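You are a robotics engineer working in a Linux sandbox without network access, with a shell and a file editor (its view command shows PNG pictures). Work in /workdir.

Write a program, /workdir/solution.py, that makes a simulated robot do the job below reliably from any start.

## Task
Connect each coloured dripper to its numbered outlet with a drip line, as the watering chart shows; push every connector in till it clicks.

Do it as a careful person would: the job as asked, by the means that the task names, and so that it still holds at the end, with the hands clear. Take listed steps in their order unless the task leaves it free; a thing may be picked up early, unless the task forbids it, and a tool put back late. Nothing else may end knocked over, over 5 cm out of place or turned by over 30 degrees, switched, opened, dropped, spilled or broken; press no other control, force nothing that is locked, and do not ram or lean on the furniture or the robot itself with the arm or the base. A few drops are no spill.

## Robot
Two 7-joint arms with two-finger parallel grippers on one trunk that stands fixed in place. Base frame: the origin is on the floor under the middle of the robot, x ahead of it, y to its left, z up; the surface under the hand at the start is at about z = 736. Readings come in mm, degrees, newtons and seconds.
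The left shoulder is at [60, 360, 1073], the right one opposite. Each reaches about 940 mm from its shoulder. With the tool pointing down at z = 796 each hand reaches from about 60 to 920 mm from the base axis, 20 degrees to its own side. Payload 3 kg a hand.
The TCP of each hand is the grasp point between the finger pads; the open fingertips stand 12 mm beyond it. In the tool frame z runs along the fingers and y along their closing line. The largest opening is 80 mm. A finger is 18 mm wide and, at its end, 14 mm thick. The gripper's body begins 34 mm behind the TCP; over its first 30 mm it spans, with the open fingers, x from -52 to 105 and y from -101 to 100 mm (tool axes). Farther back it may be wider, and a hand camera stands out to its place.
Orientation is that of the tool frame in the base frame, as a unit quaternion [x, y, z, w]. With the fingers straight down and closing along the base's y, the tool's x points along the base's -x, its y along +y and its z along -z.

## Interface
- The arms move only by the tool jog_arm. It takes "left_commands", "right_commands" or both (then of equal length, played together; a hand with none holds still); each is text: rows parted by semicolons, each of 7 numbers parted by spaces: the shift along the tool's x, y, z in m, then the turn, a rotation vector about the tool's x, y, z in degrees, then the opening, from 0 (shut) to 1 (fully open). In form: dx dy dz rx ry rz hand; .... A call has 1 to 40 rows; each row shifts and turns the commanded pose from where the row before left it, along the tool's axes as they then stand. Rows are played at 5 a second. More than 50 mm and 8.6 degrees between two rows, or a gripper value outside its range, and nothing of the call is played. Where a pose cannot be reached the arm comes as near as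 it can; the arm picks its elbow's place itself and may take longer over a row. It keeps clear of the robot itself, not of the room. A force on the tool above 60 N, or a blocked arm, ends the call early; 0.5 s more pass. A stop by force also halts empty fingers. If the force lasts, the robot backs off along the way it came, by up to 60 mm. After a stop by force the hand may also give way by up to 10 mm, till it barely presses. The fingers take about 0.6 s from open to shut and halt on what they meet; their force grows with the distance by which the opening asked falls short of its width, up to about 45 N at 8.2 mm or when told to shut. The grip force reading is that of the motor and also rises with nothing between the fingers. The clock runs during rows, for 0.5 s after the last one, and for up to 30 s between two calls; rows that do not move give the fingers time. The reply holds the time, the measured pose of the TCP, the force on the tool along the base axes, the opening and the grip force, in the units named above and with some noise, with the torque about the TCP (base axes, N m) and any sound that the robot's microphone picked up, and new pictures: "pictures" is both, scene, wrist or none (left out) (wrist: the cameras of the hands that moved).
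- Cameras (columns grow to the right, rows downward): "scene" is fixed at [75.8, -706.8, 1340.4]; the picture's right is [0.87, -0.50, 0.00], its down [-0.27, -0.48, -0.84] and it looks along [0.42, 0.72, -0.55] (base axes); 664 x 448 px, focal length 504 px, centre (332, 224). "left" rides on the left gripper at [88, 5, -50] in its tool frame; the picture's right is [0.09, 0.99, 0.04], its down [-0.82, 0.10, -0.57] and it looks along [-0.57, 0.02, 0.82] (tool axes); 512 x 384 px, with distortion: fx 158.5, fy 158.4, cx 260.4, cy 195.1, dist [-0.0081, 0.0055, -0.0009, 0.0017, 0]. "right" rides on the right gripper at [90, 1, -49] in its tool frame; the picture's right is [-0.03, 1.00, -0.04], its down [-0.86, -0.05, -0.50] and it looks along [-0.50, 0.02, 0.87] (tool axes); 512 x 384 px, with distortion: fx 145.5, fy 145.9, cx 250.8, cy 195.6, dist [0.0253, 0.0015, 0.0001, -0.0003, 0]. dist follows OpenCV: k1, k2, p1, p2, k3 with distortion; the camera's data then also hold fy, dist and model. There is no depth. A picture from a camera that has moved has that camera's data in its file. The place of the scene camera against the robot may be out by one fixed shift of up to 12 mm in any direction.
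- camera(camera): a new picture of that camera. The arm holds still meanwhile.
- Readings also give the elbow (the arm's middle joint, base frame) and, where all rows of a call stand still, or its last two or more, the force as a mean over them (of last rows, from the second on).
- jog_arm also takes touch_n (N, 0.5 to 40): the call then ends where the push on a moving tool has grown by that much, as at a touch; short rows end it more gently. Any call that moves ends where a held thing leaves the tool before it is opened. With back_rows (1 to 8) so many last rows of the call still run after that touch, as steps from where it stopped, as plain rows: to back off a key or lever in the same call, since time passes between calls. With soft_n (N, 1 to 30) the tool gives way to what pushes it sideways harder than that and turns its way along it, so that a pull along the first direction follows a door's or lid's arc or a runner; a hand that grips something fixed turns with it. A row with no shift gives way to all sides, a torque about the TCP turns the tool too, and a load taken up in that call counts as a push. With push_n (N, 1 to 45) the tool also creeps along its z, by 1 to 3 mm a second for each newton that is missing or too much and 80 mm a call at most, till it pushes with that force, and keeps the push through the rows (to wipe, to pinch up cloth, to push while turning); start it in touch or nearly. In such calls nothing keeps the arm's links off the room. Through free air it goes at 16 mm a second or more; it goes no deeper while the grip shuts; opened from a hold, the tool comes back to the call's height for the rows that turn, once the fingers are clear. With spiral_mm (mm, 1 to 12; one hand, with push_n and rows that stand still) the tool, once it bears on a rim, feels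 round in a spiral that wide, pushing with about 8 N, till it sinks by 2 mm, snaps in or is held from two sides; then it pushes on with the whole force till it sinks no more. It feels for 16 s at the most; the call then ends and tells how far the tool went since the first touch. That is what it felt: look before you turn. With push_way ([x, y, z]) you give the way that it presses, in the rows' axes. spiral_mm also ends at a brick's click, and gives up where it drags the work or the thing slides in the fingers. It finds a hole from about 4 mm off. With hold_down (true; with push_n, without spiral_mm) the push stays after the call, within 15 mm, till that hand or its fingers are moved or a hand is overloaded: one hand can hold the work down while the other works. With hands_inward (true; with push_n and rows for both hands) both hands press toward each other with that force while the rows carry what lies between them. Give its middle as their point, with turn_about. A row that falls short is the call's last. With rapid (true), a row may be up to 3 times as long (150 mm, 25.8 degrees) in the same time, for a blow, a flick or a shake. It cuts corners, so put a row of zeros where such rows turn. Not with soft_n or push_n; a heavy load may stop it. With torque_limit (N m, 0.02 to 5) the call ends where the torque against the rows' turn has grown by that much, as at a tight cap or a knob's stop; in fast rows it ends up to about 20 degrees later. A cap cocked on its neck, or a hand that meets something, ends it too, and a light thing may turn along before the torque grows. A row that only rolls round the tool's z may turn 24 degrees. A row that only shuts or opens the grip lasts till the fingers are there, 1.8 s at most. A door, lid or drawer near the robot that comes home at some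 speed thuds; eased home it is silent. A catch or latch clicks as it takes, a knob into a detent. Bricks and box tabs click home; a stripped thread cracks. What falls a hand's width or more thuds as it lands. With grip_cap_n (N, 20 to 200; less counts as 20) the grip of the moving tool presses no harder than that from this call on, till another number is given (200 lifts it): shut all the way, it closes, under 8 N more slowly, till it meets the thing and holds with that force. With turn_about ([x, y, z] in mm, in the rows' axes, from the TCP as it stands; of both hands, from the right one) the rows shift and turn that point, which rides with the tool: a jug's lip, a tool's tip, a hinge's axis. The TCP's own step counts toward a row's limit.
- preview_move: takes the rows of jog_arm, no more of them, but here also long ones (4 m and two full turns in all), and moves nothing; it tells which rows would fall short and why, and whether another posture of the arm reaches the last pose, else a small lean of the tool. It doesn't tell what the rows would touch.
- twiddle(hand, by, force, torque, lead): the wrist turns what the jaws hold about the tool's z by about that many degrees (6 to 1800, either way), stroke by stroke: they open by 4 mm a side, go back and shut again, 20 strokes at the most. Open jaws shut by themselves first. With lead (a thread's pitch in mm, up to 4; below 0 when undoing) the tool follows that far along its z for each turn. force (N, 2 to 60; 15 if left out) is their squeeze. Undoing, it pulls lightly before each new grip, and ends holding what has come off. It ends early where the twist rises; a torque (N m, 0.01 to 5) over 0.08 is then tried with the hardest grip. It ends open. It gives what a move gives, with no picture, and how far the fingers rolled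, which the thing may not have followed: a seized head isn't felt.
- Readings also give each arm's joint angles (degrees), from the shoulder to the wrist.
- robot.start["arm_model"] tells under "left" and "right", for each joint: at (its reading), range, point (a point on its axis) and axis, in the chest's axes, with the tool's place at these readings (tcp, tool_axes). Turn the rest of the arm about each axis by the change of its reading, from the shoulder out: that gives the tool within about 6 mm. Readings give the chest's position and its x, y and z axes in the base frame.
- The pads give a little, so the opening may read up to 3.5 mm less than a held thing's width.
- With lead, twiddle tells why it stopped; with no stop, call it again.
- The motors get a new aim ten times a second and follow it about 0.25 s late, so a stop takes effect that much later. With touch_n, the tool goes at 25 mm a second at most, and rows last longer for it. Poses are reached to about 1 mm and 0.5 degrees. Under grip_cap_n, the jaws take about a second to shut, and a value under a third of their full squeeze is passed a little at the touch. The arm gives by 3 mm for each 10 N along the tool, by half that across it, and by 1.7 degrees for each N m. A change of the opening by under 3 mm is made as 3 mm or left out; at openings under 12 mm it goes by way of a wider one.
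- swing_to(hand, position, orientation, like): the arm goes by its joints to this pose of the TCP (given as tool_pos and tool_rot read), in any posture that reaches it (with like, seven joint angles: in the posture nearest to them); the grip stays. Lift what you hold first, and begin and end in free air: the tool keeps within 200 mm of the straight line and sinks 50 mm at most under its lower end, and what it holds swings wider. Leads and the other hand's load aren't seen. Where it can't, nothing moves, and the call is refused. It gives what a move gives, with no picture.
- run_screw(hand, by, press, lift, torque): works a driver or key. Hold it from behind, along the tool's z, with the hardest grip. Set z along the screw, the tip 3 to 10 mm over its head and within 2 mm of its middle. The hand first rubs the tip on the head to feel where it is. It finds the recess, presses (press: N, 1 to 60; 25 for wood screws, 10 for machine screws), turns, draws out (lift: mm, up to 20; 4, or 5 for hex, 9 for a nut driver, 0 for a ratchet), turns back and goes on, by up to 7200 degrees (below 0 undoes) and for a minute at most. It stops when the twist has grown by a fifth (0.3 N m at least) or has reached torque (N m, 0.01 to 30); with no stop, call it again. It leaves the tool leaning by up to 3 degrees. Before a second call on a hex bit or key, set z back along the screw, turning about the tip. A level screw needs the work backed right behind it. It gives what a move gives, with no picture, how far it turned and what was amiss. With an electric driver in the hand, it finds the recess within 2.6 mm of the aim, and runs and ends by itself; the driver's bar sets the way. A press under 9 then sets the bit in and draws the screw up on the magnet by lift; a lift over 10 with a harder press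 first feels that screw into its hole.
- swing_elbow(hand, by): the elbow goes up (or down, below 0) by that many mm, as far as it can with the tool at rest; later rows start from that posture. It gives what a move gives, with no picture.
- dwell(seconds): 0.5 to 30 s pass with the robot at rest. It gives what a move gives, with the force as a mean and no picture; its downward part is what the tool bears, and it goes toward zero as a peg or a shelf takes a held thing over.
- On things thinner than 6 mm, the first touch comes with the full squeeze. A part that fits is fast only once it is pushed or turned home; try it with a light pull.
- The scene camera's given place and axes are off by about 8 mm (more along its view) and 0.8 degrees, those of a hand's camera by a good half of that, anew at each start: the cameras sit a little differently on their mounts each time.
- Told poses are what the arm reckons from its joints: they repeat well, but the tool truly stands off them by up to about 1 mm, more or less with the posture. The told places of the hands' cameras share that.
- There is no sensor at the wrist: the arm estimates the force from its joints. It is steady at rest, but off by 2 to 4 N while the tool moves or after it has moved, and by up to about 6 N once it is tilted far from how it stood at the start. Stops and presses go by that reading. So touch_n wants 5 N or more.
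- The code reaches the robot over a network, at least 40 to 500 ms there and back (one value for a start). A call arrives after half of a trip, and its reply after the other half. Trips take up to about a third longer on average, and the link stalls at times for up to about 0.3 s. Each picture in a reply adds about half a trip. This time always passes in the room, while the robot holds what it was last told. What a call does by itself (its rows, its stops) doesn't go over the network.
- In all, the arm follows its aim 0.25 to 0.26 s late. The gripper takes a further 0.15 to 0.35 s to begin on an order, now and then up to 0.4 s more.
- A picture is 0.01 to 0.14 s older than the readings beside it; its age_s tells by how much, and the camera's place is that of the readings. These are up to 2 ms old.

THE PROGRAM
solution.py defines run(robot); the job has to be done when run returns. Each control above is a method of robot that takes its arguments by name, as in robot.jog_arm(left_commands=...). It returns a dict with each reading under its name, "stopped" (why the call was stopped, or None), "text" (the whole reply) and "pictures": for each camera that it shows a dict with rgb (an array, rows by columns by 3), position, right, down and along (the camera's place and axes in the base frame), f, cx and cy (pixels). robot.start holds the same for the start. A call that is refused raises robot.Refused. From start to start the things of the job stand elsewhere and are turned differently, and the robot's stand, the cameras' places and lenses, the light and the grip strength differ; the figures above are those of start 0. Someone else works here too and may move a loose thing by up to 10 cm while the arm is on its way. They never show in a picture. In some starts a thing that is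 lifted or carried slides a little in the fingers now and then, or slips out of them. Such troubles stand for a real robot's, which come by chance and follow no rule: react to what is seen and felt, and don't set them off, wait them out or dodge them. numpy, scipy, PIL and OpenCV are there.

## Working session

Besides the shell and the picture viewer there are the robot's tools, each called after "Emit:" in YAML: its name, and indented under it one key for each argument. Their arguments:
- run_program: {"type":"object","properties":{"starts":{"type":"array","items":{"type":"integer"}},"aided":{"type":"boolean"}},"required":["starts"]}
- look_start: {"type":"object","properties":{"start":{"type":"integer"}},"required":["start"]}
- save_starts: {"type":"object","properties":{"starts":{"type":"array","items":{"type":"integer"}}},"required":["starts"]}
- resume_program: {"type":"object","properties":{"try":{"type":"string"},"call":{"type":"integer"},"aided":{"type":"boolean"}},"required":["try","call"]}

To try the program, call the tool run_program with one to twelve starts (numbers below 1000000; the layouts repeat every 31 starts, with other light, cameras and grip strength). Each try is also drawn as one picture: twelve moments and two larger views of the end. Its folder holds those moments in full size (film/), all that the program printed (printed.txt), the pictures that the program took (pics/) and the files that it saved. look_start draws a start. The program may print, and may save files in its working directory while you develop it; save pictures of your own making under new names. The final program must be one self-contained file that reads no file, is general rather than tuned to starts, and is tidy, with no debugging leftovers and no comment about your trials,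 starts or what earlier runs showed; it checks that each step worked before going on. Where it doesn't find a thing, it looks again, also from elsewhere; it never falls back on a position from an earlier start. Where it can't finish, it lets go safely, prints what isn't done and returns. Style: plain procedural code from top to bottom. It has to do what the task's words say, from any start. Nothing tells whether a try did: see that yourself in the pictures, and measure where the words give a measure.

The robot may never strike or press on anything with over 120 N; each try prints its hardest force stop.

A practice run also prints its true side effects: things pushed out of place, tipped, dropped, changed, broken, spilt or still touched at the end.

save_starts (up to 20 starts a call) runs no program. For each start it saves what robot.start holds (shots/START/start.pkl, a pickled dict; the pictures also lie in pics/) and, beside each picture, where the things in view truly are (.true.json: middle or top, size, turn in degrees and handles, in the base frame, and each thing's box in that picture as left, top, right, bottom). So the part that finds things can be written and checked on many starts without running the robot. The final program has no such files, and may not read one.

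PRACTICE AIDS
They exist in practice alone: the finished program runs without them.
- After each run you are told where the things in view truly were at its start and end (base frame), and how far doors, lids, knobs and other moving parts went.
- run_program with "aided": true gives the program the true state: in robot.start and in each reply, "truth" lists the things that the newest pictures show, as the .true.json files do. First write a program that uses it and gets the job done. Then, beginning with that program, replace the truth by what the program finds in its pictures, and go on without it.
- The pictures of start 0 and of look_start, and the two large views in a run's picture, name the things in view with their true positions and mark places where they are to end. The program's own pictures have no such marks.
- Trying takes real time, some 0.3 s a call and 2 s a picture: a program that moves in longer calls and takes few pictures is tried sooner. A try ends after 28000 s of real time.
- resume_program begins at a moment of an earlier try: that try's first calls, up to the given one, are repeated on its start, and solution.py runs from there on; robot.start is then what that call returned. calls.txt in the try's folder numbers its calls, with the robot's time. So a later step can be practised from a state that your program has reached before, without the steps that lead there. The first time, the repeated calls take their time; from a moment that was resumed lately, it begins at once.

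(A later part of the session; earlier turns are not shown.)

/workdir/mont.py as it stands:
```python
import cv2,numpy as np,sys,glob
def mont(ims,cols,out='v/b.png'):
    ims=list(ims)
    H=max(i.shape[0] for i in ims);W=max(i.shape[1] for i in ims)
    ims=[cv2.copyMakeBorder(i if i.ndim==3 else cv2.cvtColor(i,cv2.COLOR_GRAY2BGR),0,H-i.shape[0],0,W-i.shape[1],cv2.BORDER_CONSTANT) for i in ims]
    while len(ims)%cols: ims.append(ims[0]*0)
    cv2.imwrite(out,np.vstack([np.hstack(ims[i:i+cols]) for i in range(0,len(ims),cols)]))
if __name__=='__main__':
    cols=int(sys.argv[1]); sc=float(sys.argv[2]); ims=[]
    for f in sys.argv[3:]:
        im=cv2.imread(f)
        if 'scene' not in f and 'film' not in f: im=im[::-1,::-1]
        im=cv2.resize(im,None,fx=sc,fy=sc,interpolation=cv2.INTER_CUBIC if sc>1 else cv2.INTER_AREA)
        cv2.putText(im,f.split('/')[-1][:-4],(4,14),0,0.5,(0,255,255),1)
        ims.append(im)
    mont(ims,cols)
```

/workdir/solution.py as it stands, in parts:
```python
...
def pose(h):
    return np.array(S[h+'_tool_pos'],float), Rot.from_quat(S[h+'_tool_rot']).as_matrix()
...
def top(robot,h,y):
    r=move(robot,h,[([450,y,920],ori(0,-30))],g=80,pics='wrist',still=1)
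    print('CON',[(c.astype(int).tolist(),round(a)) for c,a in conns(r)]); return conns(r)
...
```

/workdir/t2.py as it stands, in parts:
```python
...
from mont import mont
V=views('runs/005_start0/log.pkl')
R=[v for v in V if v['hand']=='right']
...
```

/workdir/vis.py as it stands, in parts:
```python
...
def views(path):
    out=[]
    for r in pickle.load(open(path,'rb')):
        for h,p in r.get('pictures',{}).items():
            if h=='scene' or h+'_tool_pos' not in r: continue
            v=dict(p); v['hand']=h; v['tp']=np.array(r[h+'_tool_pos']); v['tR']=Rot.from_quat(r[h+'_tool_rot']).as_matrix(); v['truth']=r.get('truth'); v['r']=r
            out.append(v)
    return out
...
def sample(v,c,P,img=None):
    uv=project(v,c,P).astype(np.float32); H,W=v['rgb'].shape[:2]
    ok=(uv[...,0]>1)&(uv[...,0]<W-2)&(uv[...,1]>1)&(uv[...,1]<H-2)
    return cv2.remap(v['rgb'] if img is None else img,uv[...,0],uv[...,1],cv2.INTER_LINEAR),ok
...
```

View /workdir/v/b.png

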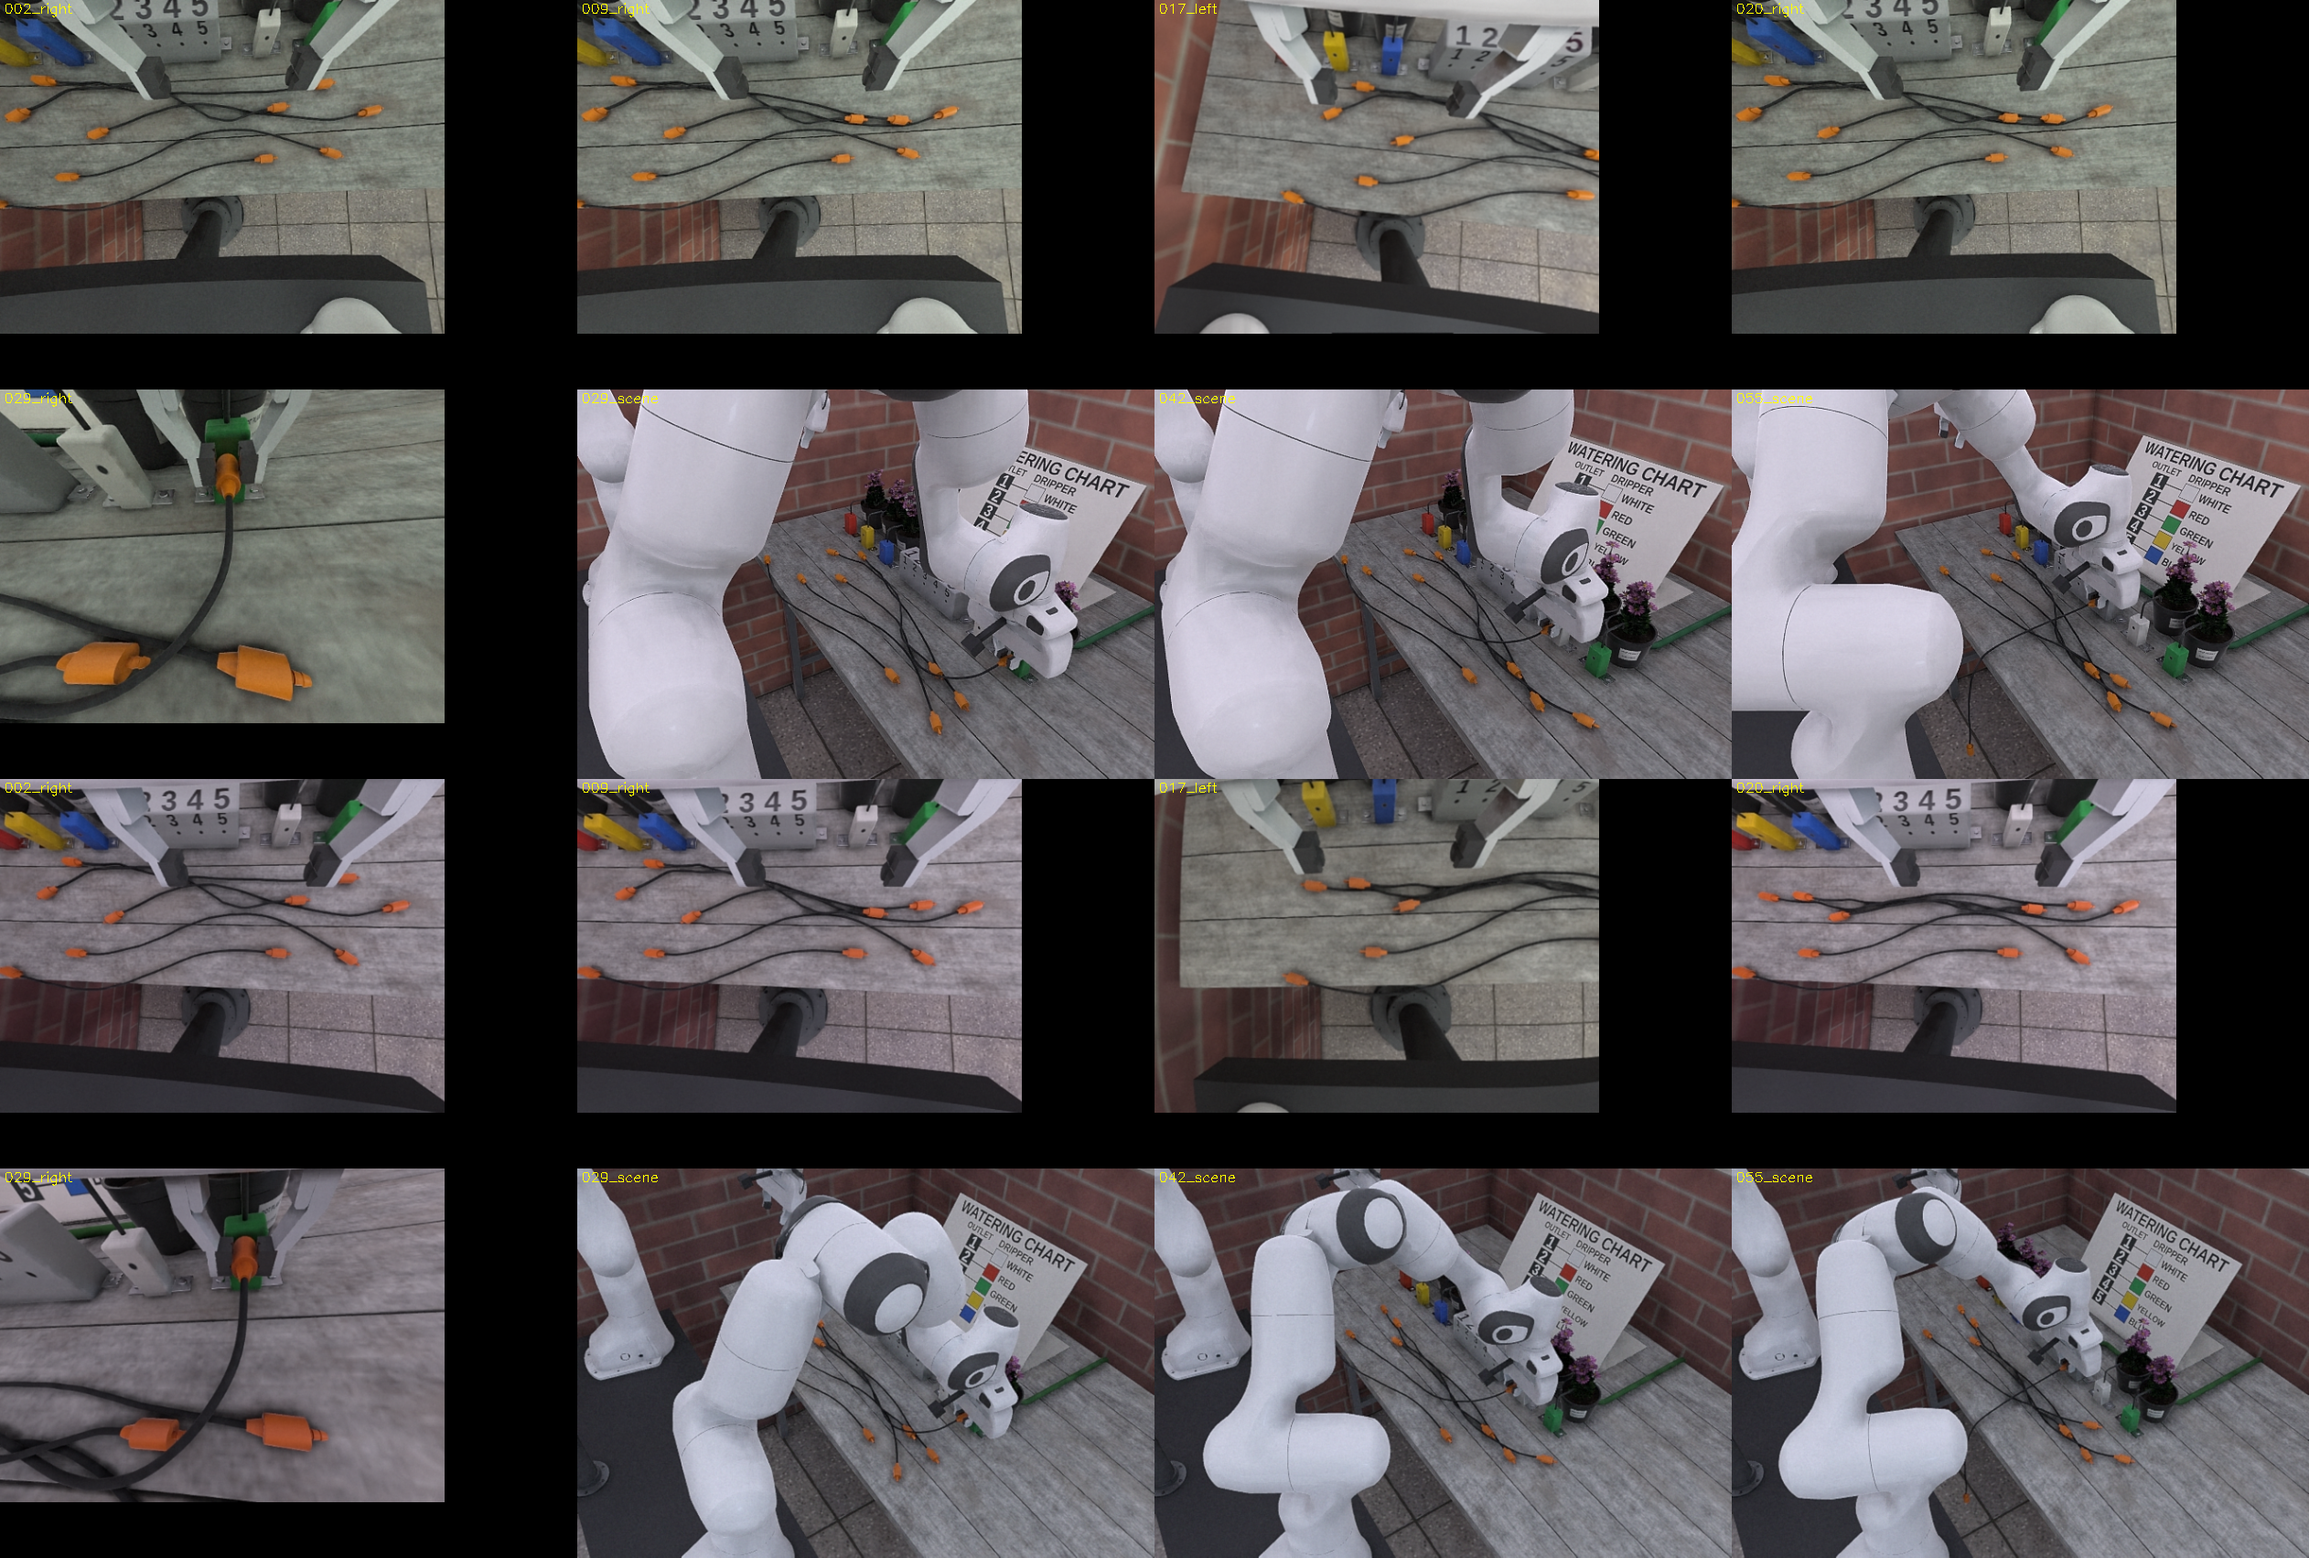

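```bash
cd /workdir; cat > t4.py <<'E'
from vis import *
from mont import mont
c=np.load('c0r.npy')
V=[v for v in views('runs/006_start0/log.pkl') if v['hand']=='right']
V5=[v for v in views('runs/005_start0/log.pkl') if v['hand']=='right']
def side(v,c,y,x0,z0,xr,zr,s=4):
    Z,X=np.meshgrid(np.arange(zr[1],zr[0],-1/s),np.arange(xr[0],xr[1],1/s),indexing='ij')
    im=sample(v,c,np.stack([X+x0,np.full(X.shape,y),Z+z0],-1))[0][...,::-1]
    im=(255*(im/255)**.6).astype(np.uint8).copy()
    for x in range(xr[0],xr[1],20):
        cv2.line(im,((x-xr[0])*s,0),((x-xr[0])*s,2000),(0,255,255),1); cv2.putText(im,str(x),((x-xr[0])*s,12),0,.45,(0,0,255))
    for z in range(zr[0],zr[1],20):
        cv2.line(im,(0,(zr[1]-z)*s),(2000,(zr[1]-z)*s),(0,255,255),1); cv2.putText(im,str(z),(0,(zr[1]-z)*s),0,.45,(0,0,255))
    return im
L=[v for v in views('runs/007_start0/log.pkl') if v['hand']=='left'][1]
p=L['r']['right_tool_pos']
mont([side(V[1],c,-321,603,736,(-20,160),(0,160)),side(V5[6],c,-321,603,736,(-20,160),(0,160)),side(V[1],c,-221.3,602.5,736,(-20,160),(0,160)),side(L,np.zeros(6),p[1]+15,p[0],p[2],(-120,80),(-20,140))],2)
E
python3 t4.py
```

```text
(no output)
```

View /workdir/v/b.png

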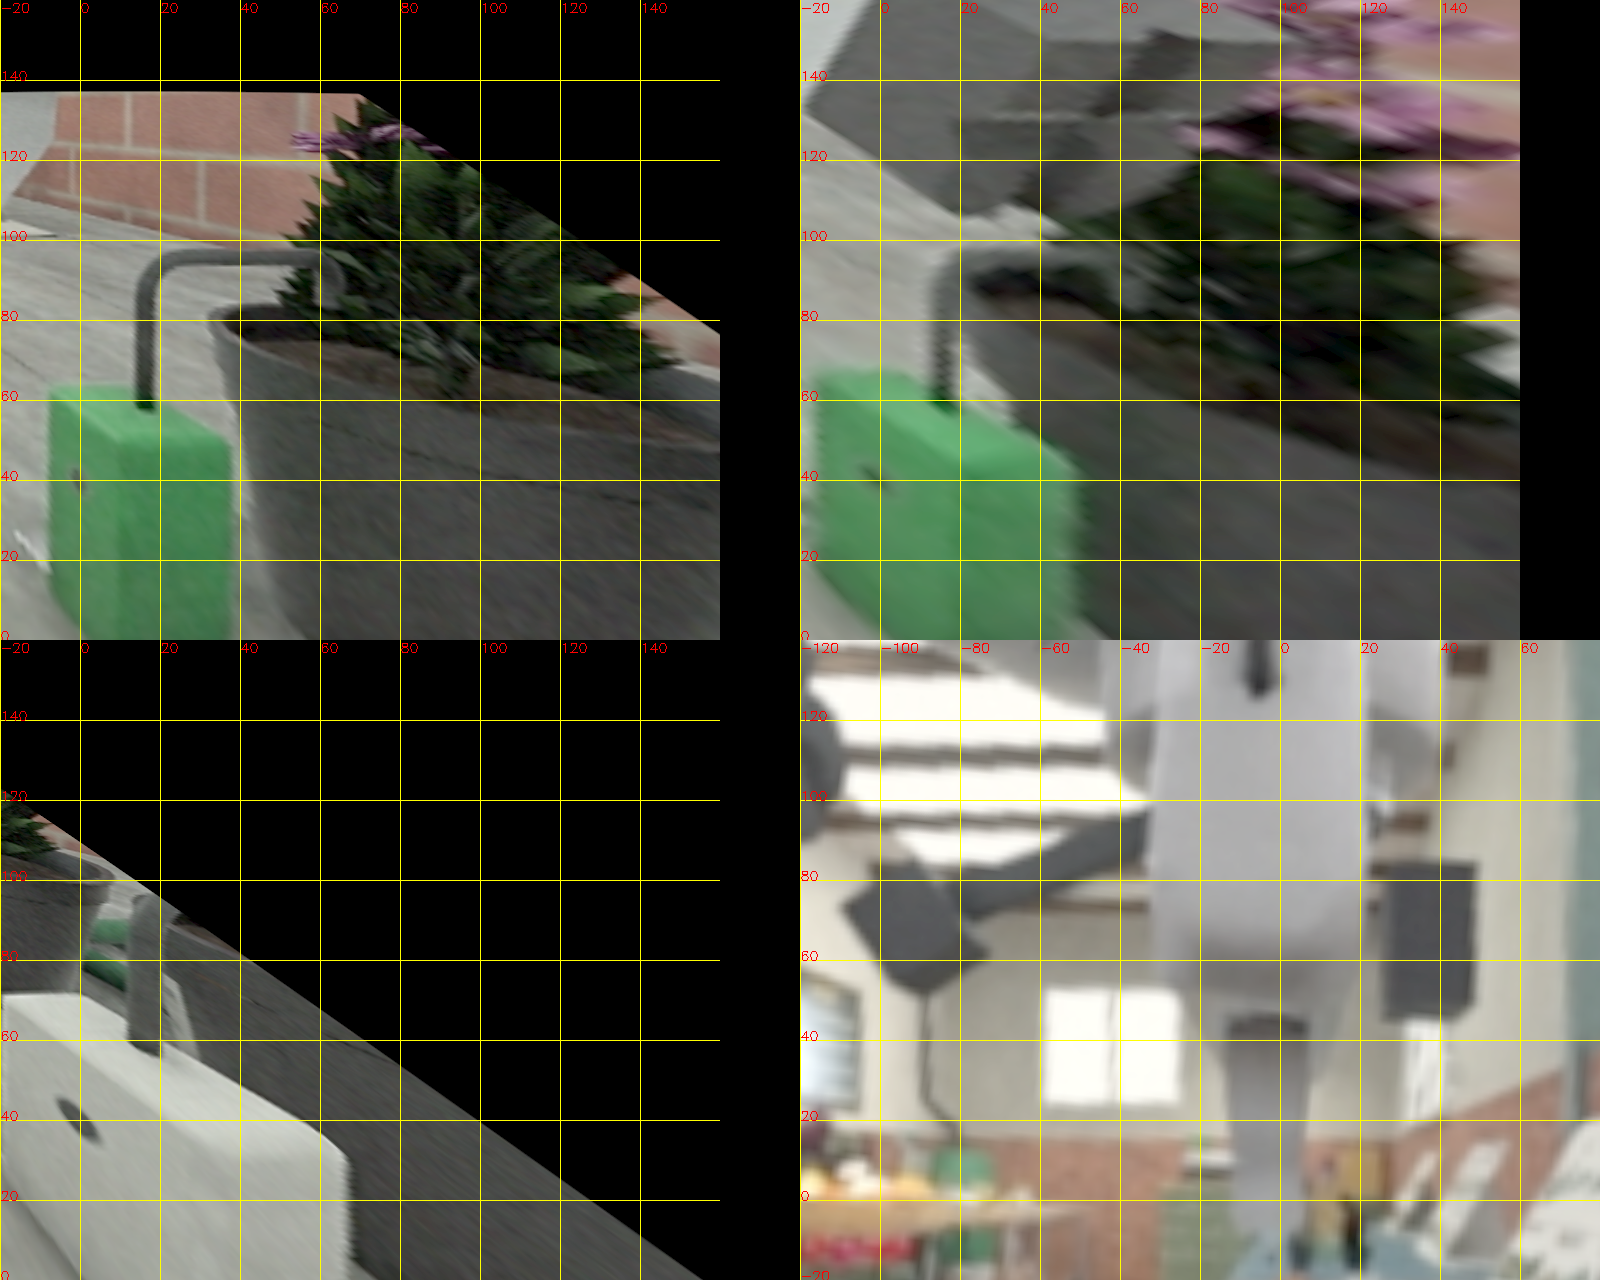

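```bash
cd /workdir; grep -B3 -A3 "PROBEZ 38" runs/007_start0/printed.txt | cut -c1-200; python3 -c "
import pickle
seen=set()
for f in ('007_start0','008_start62','008_start0'):
  for r in pickle.load(open(f'runs/{f}/log.pkl','rb')):
    for k,v in r.items():
        if not k.startswith(('left_','right_','chest')) and k not in ('text','truth','pictures','arm_model','time') and (k[:25] not in seen):
            seen.add(k[:25]); print(r.get('time'),repr(k),repr(v)[:200])
"; head -c 900 runs/008_start0/calls.txt
```

```text
right t 96.1 err [-0.1 -0.4  0.3] 0.5 F [-2.9, -3.2, -1.0] q [-66.5, 33.2, 39.3, 148.4, 9.2, -20.3, -46.2]
right t 98.2 err [ 0.5  0.1 -0.7] 0.3 F [-1.4, -0.2, -1.1] q [-73.5, 43.2, 41.9, 148.8, 0.2, -31.7, -47.5]
right t 102.0 err [ 1.6  0.3 32.3] 0.5 F [0.0, -1.2, -1.1] q [-74.5, 47.9, 43.6, 147.1, 4.9, -32.6, -54.3]
PROBEZ 38 0 [ 521.6 -559.7  772.3] [0.0, -1.2, -1.1] [0.18, 0.16, 0.32]
right t 103.0 err [-0.5  0.3  0.7] 0.3 F [-0.7, -1.9, -1.0] q [-76.9, 42.8, 46.5, 149.8, 5.3, -31.1, -51.8]
right t 105.1 err [ 0.3 -0.3 -0.8] 0.3 F [-0.2, -1.3, -3.2] q [-37.7, 28.5, 12.0, 131.8, 7.3, 25.1, -33.6]
STOP stopped in row 16 (right hand): the force on the tool changed by as much as was asked; the commanded pose now lies on the row's line, as far along as the tool got
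0.0 'stopped' None
1.6 "left joints allow a turn about the tool's z of" [220.0, -110.0]
3.7 "right joints allow a turn about the tool's z of" [130.0, -280.0]
6.8 'stopped in row 7 (right hand)' "the force on the tool changed by as much as was asked; the commanded pose now lies on the row's line, as far along as the tool got"
14.6 'stopped in row 25 (right hand)' "the force on the tool changed by as much as was asked; the commanded pose now lies on the row's line, as far along as the tool got"
31.1 'stopped in row 30 (right hand)' "the force on the tool changed by as much as was asked; the commanded pose now lies on the row's line, as far along as the tool got"
38.8 'stopped in row 23 (right hand)' "the force on the tool changed by as much as was asked; the commanded pose now lies on the row's line, as far along as the tool got"
47.5 'stopped in row 28 (right hand)' "the force on the tool changed by as much as was asked; the commanded pose now lies on the row's line, as far along as the tool got"
56.0 'stopped in row 11 (right hand)' "the force on the tool changed by as much as was asked; the commanded pose now lies on the row's line, as far along as the tool got"
61.2 'stopped in row 13 (right hand)' "the force on the tool changed by as much as was asked; the commanded pose now lies on the row's line, as far along as the tool got"
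73.4 'stopped in row 19 (right hand)' "the force on the tool changed by as much as was asked; the commanded pose now lies on the row's line, as far along as the tool got"
79.8 'stopped in row 16 (right hand)' "the force on the tool changed by as much as was asked; the commanded pose now lies on the row's line, as far along as the tool got"
86.3 'stopped in row 17 (right hand)' "the force on the tool changed by as much as was asked; the commanded pose now lies on the row's line, as far along as the tool got"
102.0 'right hand out of reach, approached as far as the arm can' 'row 16 (row 16: joint 6 at its end (1 is at the shoulder); short by 4.0 mm and 0.0 degrees)'
114.9 'stopped in row 15 (right hand)' "the force on the tool changed by as much as was asked; the commanded pose now lies on the row's line, as far along as the tool got"
120.7 'stopped in row 14 (right hand)' "the force on the tool changed by as much as was asked; the commanded pose now lies on the row's line, as far along as the tool got"
None 'taken' ''
47.6 'stops so far' '1, the hardest at 60 N'
55.4 'the right tool went since the first touch' [10.6, 0.2, 13.9]
55.4 'stopped in row 10 (right hand)' 'it sank and bears again, or is held from two sides; the commanded pose is now the measured one'
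122.4 'heard' 'snap'
124.5 'stopped in row 6 (right hand)' "the force on the tool changed by as much as was asked; the commanded pose now lies on the row's line, as far along as the tool got"
22.3 'stopped in row 4 (left hand)' "the force on the tool changed by as much as was asked; the commanded pose now lies on the row's line, as far along as the tool got"
1 1.6 s jog_arm
2 3.5 s jog_arm
3 6.0 s jog_arm
4 8.3 s jog_arm
5 12.0 s jog_arm
6 13.7 s jog_arm
7 15.9 s jog_arm
8 18.4 s jog_arm
9 20.9 s jog_arm
10 22.3 s jog_arm
11 27.2 s jog_arm
12 28.9 s jog_arm
13 31.2 s jog_arm
14 33.0 s jog_arm
15 35.6 s jog_arm
16 38.9 s jog_arm
17 40.6 s jog_arm
18 42.1 s jog_arm
19 43.4 s jog_arm
20 47.7 s jog_arm
21 48.8 s jog_arm
22 52.2 s jog_arm
23 54.4 s jog_arm
24 55.9 s jog_arm
25 58.1 s jog_arm
26 62.2 s jog_arm
27 64.0 s jog_arm
28 65.5 s jog_arm
29 66.9 s jog_arm
30 72.4 s jog_arm
31 73.5 s jog_arm
32 84.0 s jog_arm
33 86.2 s jog_arm
34 87.7 s jog_arm
35 89.1 s jog_arm
36 94.4 s jog_arm
37 96.1 s jog_arm
38 97.4 s jog_arm
39 98.8 s jog_arm
40 103.4 s jog_arm
41 104.5 s jog_arm
42 111.1 s jog_arm
43 113.3 s jog_arm
44 115.2 s jog_arm
45 116.8 s jog_arm
```

```bash
cd /workdir; mkdir -p src; cat > src/a_motion.py <<'E'
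"""Connect each coloured dripper to its outlet on the watering chart with a drip line.

Places are in mm in the bench frame: the origin lies on the bench top under the middle
outlet, x points into the ports, y runs along their row to the left, and z is up.
A pose is a pair (place, 3 x 3 matrix of the tool's axes).
"""
import itertools
from types import SimpleNamespace

import cv2
import numpy as np
from scipy.optimize import least_squares
from scipy.spatial.transform import Rotation

HANDS = ("left", "right")
SIDE = {"left": 1, "right": -1}
OTHER = {"left": "right", "right": "left"}
UP = np.array([0.0, 0.0, 1.0])
AHEAD = np.array([1.0, 0.0, 0.0])
WIDE = 80.0                     # largest opening of the fingers
ROUGH_BENCH_HEIGHT = 740.0      # only a first guess: the cameras measure it
HUES = {"red": 0, "yellow": 51, "green": 135, "blue": 222}


class Stuck(Exception):
    """The job cannot go on."""


# ---------------------------------------------------------------- moving the hands

def unit(vector):
    return vector / np.linalg.norm(vector, axis=-1, keepdims=True)


def length(vector):
    return np.linalg.norm(vector, axis=-1)


def attitude(yaw=0.0, pitch=0.0, roll=0.0):
    """Tool axes: fingers down, camera on the near side; pitch swings the fingers ahead."""
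    turn = Rotation.from_euler("ZXY", [yaw, roll, -pitch], degrees=True)
    return turn.as_matrix() @ np.diag([-1.0, 1.0, -1.0])


def at(x, y, z, yaw=0.0, pitch=0.0, roll=0.0):
    return np.array([x, y, z], float), attitude(yaw, pitch, roll)


def shifted(pose, shift):
    return pose[0] + shift, pose[1]


def read_pose(reading, hand):
    """Measured pose of a tool in the base frame."""
    return (np.array(reading[hand + "_tool_pos"], float),
            Rotation.from_quat(reading[hand + "_tool_rot"]).as_matrix())


def to_bench(job, pose):
    return (pose[0] - job.origin) @ job.axes, job.axes.T @ pose[1]


def tool_pose(job, hand):
    return to_bench(job, read_pose(job.reading, hand))


def aimed_pose(job, hand):
    return to_bench(job, job.aim[hand])


def force(job, hand):
    return np.array(job.reading[hand + "_wrist_force"], float) @ job.axes


def turn_between(axes, other):
    return np.degrees(Rotation.from_matrix(axes.T @ other).as_rotvec())


def play(job, rows, **options):
    """Play rows (shift in mm, turn in degrees) for each hand and keep track of its aim."""
    commands = {}
    for hand, own in rows.items():
        numbers = [[*(row[:3] / 1000), *row[3:], job.opening[hand] / WIDE] for row in own]
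        commands[hand + "_commands"] = "; ".join(" ".join(f"{v:.6f}" for v in n) for n in numbers)
    reply = job.reading = job.robot.jog_arm(**commands, **options)
    cut_short = reply["stopped"] or "out of reach" in reply["text"] or "push_n" in options
    for hand in HANDS:
        place, axes = job.aim[hand]
        for row in rows.get(hand, []):
            place = place + axes @ row[:3]
            axes = axes @ Rotation.from_rotvec(np.radians(row[3:])).as_matrix()
        measured = read_pose(reply, hand)
        give = 3 + 0.5 * length(force(job, hand))
        astray = length(measured[0] - place) > 3 * give or length(turn_between(axes, measured[1])) > 4
        job.aim[hand] = measured if astray or (cut_short and hand in rows) else (place, axes)
    return reply


def move(job, ways, step=40.0, turn=8.0, look=False, **options):
    """Take each hand through its list of poses; tell whether all of them arrived."""
    rows = {hand: [] for hand in ways}
    here = {hand: aimed_pose(job, hand) for hand in ways}
    for goals in zip(*ways.values()):
        goals = dict(zip(ways, goals))
        legs = {h: (goals[h][0] - here[h][0], turn_between(here[h][1], goals[h][1])) for h in ways}
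        count = int(max(max(length(s) / step, length(t) / turn) for s, t in legs.values())) + 1
        for hand, (shift, rotation) in legs.items():
            for k in range(count):
                axes = here[hand][1] @ Rotation.from_rotvec(np.radians(rotation) * k / count).as_matrix()
                rows[hand].append(np.r_[shift @ axes, rotation] / count)
        here = goals
    for own in rows.values():
        own.append(np.zeros(6))
    total = len(own)
    for first in range(0, total, 40):
        if look and first + 40 >= total:
            options["pictures"] = "wrist"
        reply = play(job, {hand: own[first:first + 40] for hand, own in rows.items()}, **options)
        if reply["stopped"] or "out of reach" in reply["text"]:
            break
    return not reply["stopped"] and all(
        length(tool_pose(job, h)[0] - here[h][0]) < 4
        and length(turn_between(tool_pose(job, h)[1], here[h][1])) < 3 for h in ways)


def set_fingers(job, hand, opening, **options):
    job.opening[hand] = opening
    play(job, {hand: [np.zeros(6)] * 2}, **options)


E
cat > src/b_camera.py <<'E'
# ---------------------------------------------------------------- the hands' cameras

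def new_view(job, hand, picture):
    """Wrap a picture with its lens data and its corrected place in the bench frame."""
    lens = np.array([[picture["f"], 0, picture["cx"]],
                     [0, picture.get("fy", picture["f"]), picture["cy"]], [0, 0, 1]], float)
    told = (np.array(picture["position"], float),
            np.stack([picture["right"], picture["down"], picture["along"]], 1))
    view = SimpleNamespace(hand=hand, rgb=np.asarray(picture["rgb"], np.float32) / 255, lens=lens,
                           dist=np.array(picture.get("dist", np.zeros(5)), float), told=told,
                           tool=read_pose(job.reading, hand), opening=job.reading[hand + "_opening"])
    place_view(job, view)
    view.clear = clear_of_fingers(job, view)
    return view


def place_view(job, view):
    mount = job.mount[view.hand]
    eye, axes = to_bench(job, view.told)
    view.eye = eye + axes @ mount[:3]
    view.axes = axes @ Rotation.from_rotvec(np.radians(mount[3:])).as_matrix()


def snap(job, hand):
    """The view of a hand's camera now, from the last reply if that brought one."""
    picture = (job.reading.get("pictures") or {}).pop(hand, None)
    return new_view(job, hand, picture or job.robot.camera(camera=hand)["pictures"][hand])


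def look_from(job, poses):
    move(job, {hand: [pose] for hand, pose in poses.items()}, look=True)
    return [snap(job, hand) for hand in poses]


def project(view, points):
    local = (np.asarray(points, float) - view.eye) @ view.axes
    depth = np.maximum(local[..., 2], 1.0)
    x, y = np.clip(local[..., 0] / depth, -9, 9), np.clip(local[..., 1] / depth, -9, 9)
    k1, k2, p1, p2, k3 = view.dist
    r2 = np.minimum(x * x + y * y, 5.5)
    bulge = 1 + r2 * (k1 + r2 * (k2 + r2 * k3))
    u = x * bulge + 2 * p1 * x * y + p2 * (r2 + 2 * x * x)
    v = y * bulge + 2 * p2 * x * y + p1 * (r2 + 2 * y * y)
    return np.stack([view.lens[0, 0] * u + view.lens[0, 2], view.lens[1, 1] * v + view.lens[1, 2]], -1)


def sight_lines(view, pixels):
    """Directions of these pixels in the camera's own axes."""
    flat = cv2.undistortPointsIter(np.asarray(pixels, float).reshape(-1, 1, 2), view.lens, view.dist,
                                   None, None, (cv2.TERM_CRITERIA_COUNT, 30, 0))[:, 0]
    return np.c_[flat, np.ones(len(flat))]


def at_height(view, lines, height):
    """Where sight lines meet the level plane of that height."""
    rays = lines @ view.axes.T
    return view.eye + rays * ((height - view.eye[2]) / np.minimum(rays[:, 2], -1e-3))[:, None]


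def sample(view, image, points):
    """The image's values at a grid of points, and which of them are in plain sight."""
    pixels = project(view, points).astype(np.float32)
    return (cv2.remap(image, pixels, None, cv2.INTER_LINEAR),
            cv2.remap(view.clear, pixels, None, cv2.INTER_NEAREST) > 0)


def grid(xs, ys, zs):
    """Points of a plane: one of the three is a number, the others are ranges."""
    return np.squeeze(np.stack(np.meshgrid(xs, ys, zs, indexing="ij"), -1)).astype(float)


def blur(image, sigma):
    return cv2.GaussianBlur(image, (0, 0), sigma)


def clear_of_fingers(job, view):
    """Mask of the pixels that the camera's own hand does not cover."""
    place, axes = to_bench(job, view.tool)
    half = view.opening / 2
    boxes = [((-14, 14), (side * (half - 7), side * (half + 19)), (-14, 17)) for side in (1, -1)]
    boxes += [((-15, 15), (side * (half - 5), side * (half + 31)), (-34, -12)) for side in (1, -1)]
    boxes.append(((-20, 22), (-101, 101), (-50, -30)))
    mask = np.zeros(view.rgb.shape[:2], np.uint8)
    mask[3:-3, 3:-3] = 1
    for box in boxes:
        corners = project(view, place + np.array(list(itertools.product(*box))) @ axes.T)
        cv2.fillConvexPoly(mask, cv2.convexHull(corners.astype(np.int32)), 0)
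    return mask


def balance_white(job, views, bench_points):
    """Take each camera's colour cast from the grey bench top."""
    for hand in HANDS:
        seen = [sample(v, v.rgb, bench_points) for v in views if v.hand == hand]
        grey = np.median(np.concatenate([colours[ok] for colours, ok in seen]), 0)
        job.gain[hand] = grey.mean() / grey


def hsv_of(job, view):
    return cv2.cvtColor(blur(view.rgb, 0.6) * job.gain[view.hand], cv2.COLOR_RGB2HSV)


def hue_gap(hue, other):
    return np.abs((hue - other + 180) % 360 - 180)


def colour_blobs(job, view):
    """Patches in the drippers' colours, as (name, middle pixel, number of pixels)."""
    hsv = hsv_of(job, view)
    blobs = []
    for name, hue in HUES.items():
        spread = 13 if name in ("red", "yellow") else 28
        mask = (hue_gap(hsv[..., 0], hue) < spread) & (hsv[..., 2] > 0.12)
        mask &= hsv[..., 1] > (0.58 if name == "red" else 0.45)
        count, _, stats, middles = cv2.connectedComponentsWithStats(mask.astype(np.uint8))
        blobs += [(name, middles[k], stats[k, 4]) for k in range(1, count) if stats[k, 4] > 12]
    return blobs


def match_grain(views, points, search):
    """Pair up patches of the bench's grain between views, as (view, view, lines, lines)."""
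    half, reach = 20, 20 + search
    flats = []
    for view in views:
        grey, ok = sample(view, np.log(view.rgb.mean(2) + 0.02), points)
        grain = np.clip(blur(grey, 1.5) - blur(grey, 7), -0.04, 0.04)
        flats.append((view, grain, cv2.erode(ok.astype(np.uint8), np.ones((2 * half + 9,) * 2))))
    spots = list(itertools.product(*(range(reach, n - reach, 28) for n in points.shape[:2])))
    matches = []
    for (one, grain, ok), (two, grain_two, ok_two) in itertools.combinations(flats, 2):
        pairs = []
        for r, c in spots:
            if not (ok[r, c] and ok_two[r, c]):
                continue
            score = cv2.matchTemplate(grain_two[r - reach:r + reach + 1, c - reach:c + reach + 1],
                                      grain[r - half:r + half + 1, c - half:c + half + 1],
                                      cv2.TM_CCOEFF_NORMED)
            i, j = np.unravel_index(score.argmax(), score.shape)
            if score[i, j] > 0.6 and 0 < min(i, j) and max(i, j) < 2 * search:
                fine = [(s[0] - s[2]) / (2 * (s[0] + s[2] - 2 * s[1]) - 1e-9)
                        for s in (score[i - 1:i + 2, j], score[i, j - 1:j + 2])]
                pairs.append((points[r, c], points[r, c] + [i + fine[0] - search, j + fine[1] - search, 0]))
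        if pairs:
            first, second = zip(*pairs)
            matches.append((one, two, sight_lines(one, project(one, first)),
                            sight_lines(two, project(two, second))))
    return matches


def fit_mount(job, hand, views, middle):
    """Correct a camera's place on its hand so that its views agree; give the bench's height."""
    def mismatch(values):
        job.mount[hand] = values[:6]
        for view in views:
            place_view(job, view)
        gaps = [at_height(one, a, values[6]) - at_height(two, b, values[6]) for one, two, a, b in matches]
        return np.concatenate(gaps)[:, :2].ravel()

    values = np.zeros(7)
    for search in (28, 8, 3):
        points = grid(np.arange(-250 - search, -5 + search), middle + np.arange(-300, 300), values[6])
        matches = match_grain(views, points, search)
        if not matches:
            return None
        values = least_squares(mismatch, values, loss="cauchy", f_scale=search / 8).x
        gaps = np.abs(mismatch(values))
    trace("mount", hand, values, len(gaps), np.median(gaps))
    return values[6] if len(gaps) > 300 and np.median(gaps) < 0.7 else None


E
cat > src/c_station.py <<'E'
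# ---------------------------------------------------------------- ports and chart

def rebase(job, origin, along):
    """Move the bench frame to that origin, with its y axis along that level direction."""
    along = unit(np.array([along[0], along[1], 0.0])) * np.sign(along[1])
    job.origin = job.origin + job.axes @ origin
    job.axes = job.axes @ np.stack([np.cross(along, UP), along, UP], 1)


def dripper_row(job, views):
    """Rough middles of the four coloured drippers, which stand in one row; None if not seen."""
    spots = []
    for view in views:
        for name, pixel, size in colour_blobs(job, view):
            place = at_height(view, sight_lines(view, pixel), 35)[0]
            depth = (place - view.eye) @ view.axes[:, 2]
            area = size * (depth / view.lens[0, 0]) ** 2 * depth / length(place - view.eye)
            if 600 < area < 4500 and 400 < place[0] < 900 and abs(place[1]) < 650:
                spots.append((name, place))
    best = None
    for (_, one), (_, two) in itertools.combinations(spots, 2):
        along = unit(one - two + 1e-9)
        if length(one - two) > 250 and abs(along[0]) < 0.5:
            near = [(n, p) for n, p in spots if abs((p - one) @ np.cross(along, UP)) < 18]
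            if len({n for n, _ in near}) == len(HUES) and len(near) > len(best or []):
                best = near
    return best and [np.median([p for n, p in best if n == name], 0) for name in HUES]


def find_row(job):
    """Set a rough bench frame from the drippers, seen from high up."""
    views = []
    for x, y, z in ((470, 170, 1060), (540, 240, 1080), (420, 130, 1100)):
        views += look_from(job, {h: at(x, SIDE[h] * y, z) for h in HANDS})
        balance_white(job, views, grid(np.arange(450, 520, 4), np.arange(-300, 300, 4), 0))
        row = dripper_row(job, views)
        if row:
            right, left = min(row, key=lambda p: p[1]), max(row, key=lambda p: p[1])
            rebase(job, (left + right) / 2 * [1, 1, 0], left - right)
            rebase(job, -15 * AHEAD, (0, 1))
            job.row_end = {h: SIDE[h] * length(left - right) / 2 for h in HANDS}
            return
    raise Stuck("the drippers were not found")


def calibrate(job):
    """Look at the bench from several sides to correct both cameras and find its height."""
    middle = {"left": job.row_end["left"] - 180, "right": job.row_end["left"] - 600}
    stances = ((-90, -50, 185, 0, -25, 0), (-125, 40, 165, 50, -20, 0), (-125, 10, 150, 0, -10, 25),
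               (-110, 0, 110, 0, 10, 0), (-125, -10, 150, 0, -10, -25), (-125, -40, 165, -50, -20, 0),
               (-90, 60, 185, 0, -25, 0))
    views = []
    for lower in (0, 30):
        for x, y, z, *angles in stances:
            views += look_from(job, {h: at(x, middle[h] + y, z - lower, *angles) for h in HANDS})
        heights = [fit_mount(job, h, [v for v in views if v.hand == h], middle[h]) for h in HANDS]
        if None not in heights and abs(heights[0] - heights[1]) < 3:
            rebase(job, np.mean(heights) * UP, (0, 1))
            for view in views:
                place_view(job, view)
            balance_white(job, views, grid(np.arange(-230, -20, 4), np.arange(-400, 300, 4), 0))
            return
    raise Stuck("the cameras do not agree on the bench top")


E
cat > src/z_collect.py <<'E'
def new_job(robot):
    return SimpleNamespace(
        robot=robot, reading=dict(robot.start, pictures={}), origin=ROUGH_BENCH_HEIGHT * UP, axes=np.eye(3),
        aim={h: read_pose(robot.start, h) for h in HANDS}, opening={h: WIDE for h in HANDS},
        mount={h: np.zeros(6) for h in HANDS}, gain={})

def run(robot):
    job=new_job(robot)
    find_row(job); mark(job,'row')
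    calibrate(job); mark(job,'calib')
    L,R=job.row_end['left'],job.row_end['right']
    for k in range(4):
        look_from(job,{'left':at(-80,L-25-k*115,85,0,13),'right':at(-80,R+25+(3-k)*105,85,0,13)})
    mark(job,'ports')
    look_from(job,{'left':at(-60,130,230,0,20),'right':at(-60,-170,230,0,20)})
    look_from(job,{'left':at(-60,270,230,0,20),'right':at(-60,-30,230,0,20)})
    mark(job,'chart')
    look_from(job,{'left':at(-40,250,235,0,-20),'right':at(-40,-200,235,0,-20)})
    look_from(job,{'left':at(-70,130,235,0,-20),'right':at(-70,-340,235,0,-20)})
    mark(job,'survey')
    trace([ (tool_pose(job,h)[0]-aimed_pose(job,h)[0]) for h in HANDS])
E
cat > src/zz_debug.py <<'E'


import pickle as _pickle, copy as _copy, time as _time, sys as _sys, traceback as _tb
_LOG=[]; _OUT=[]
def _fmt(a):
    if isinstance(a,(float,np.floating)): return f"{a:.2f}"
    if isinstance(a,np.ndarray): return np.array2string(a,precision=1,suppress_small=True,max_line_width=250)
    if isinstance(a,(list,tuple)): return '('+' '.join(_fmt(x) for x in a)+')'
    return str(a)
def trace(*a):
    t=[r['time'] for k,r in _LOG if k=='reply' and 'time' in r]
    s=f"#{sum(k=='reply' for k,r in _LOG)-1} t{t[-1] if t else 0} "+' '.join(_fmt(x) for x in a)
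    if _LOG: _OUT.append(s)
    else: print(s)
def mark(job,name):
    _LOG.append(('mark',(name,{k:_copy.deepcopy(v) for k,v in vars(job).items() if k not in ('robot','reading')})))
class _Spy:
    def __init__(s,robot): s._r=robot; s.start=robot.start; s.Refused=robot.Refused; s._keep(robot.start,'start',{})
    def _keep(s,r,name,kw):
        d=dict(r); d['call']=(name,kw); d['pictures']={c:dict(p,rgb=cv2.imencode('.png',np.asarray(p['rgb']))[1]) for c,p in (r.get('pictures') or {}).items()}
        d['who']=[f.name for f in _tb.extract_stack()[-9:-2]]
        _LOG.append(('reply',d))
        odd=[l[:110] for l in r['text'].split('\n') if not l.startswith(('left_','right_','chest','time','left joints','right joints','taken','stops so far','every row'))]
        if odd: trace('   ..',d['who'][-3:],odd)
    def __getattr__(s,name):
        def f(**kw):
            r=getattr(s._r,name)(**kw); s._keep(r,name,kw); return r
        return f
_run=run
def run(robot):
    t=_time.time(); c=_time.process_time()
    try: _run(_Spy(robot))
    finally:
        trace('real',_time.time()-t,'cpu',_time.process_time()-c,'pics',sum(len(r['pictures']) for k,r in _LOG if k=='reply'))
        _pickle.dump(_LOG,open('log.pkl','wb')); open('trace.txt','w').write('\n'.join(_OUT)+'\n')
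E
cat src/a_motion.py src/b_camera.py src/c_station.py src/z_collect.py src/zz_debug.py > solution.py; python3 -c "import solution"; df -h . | tail -1
```

```text
/dev/vda        252G  1.7G   80G   3% /
```

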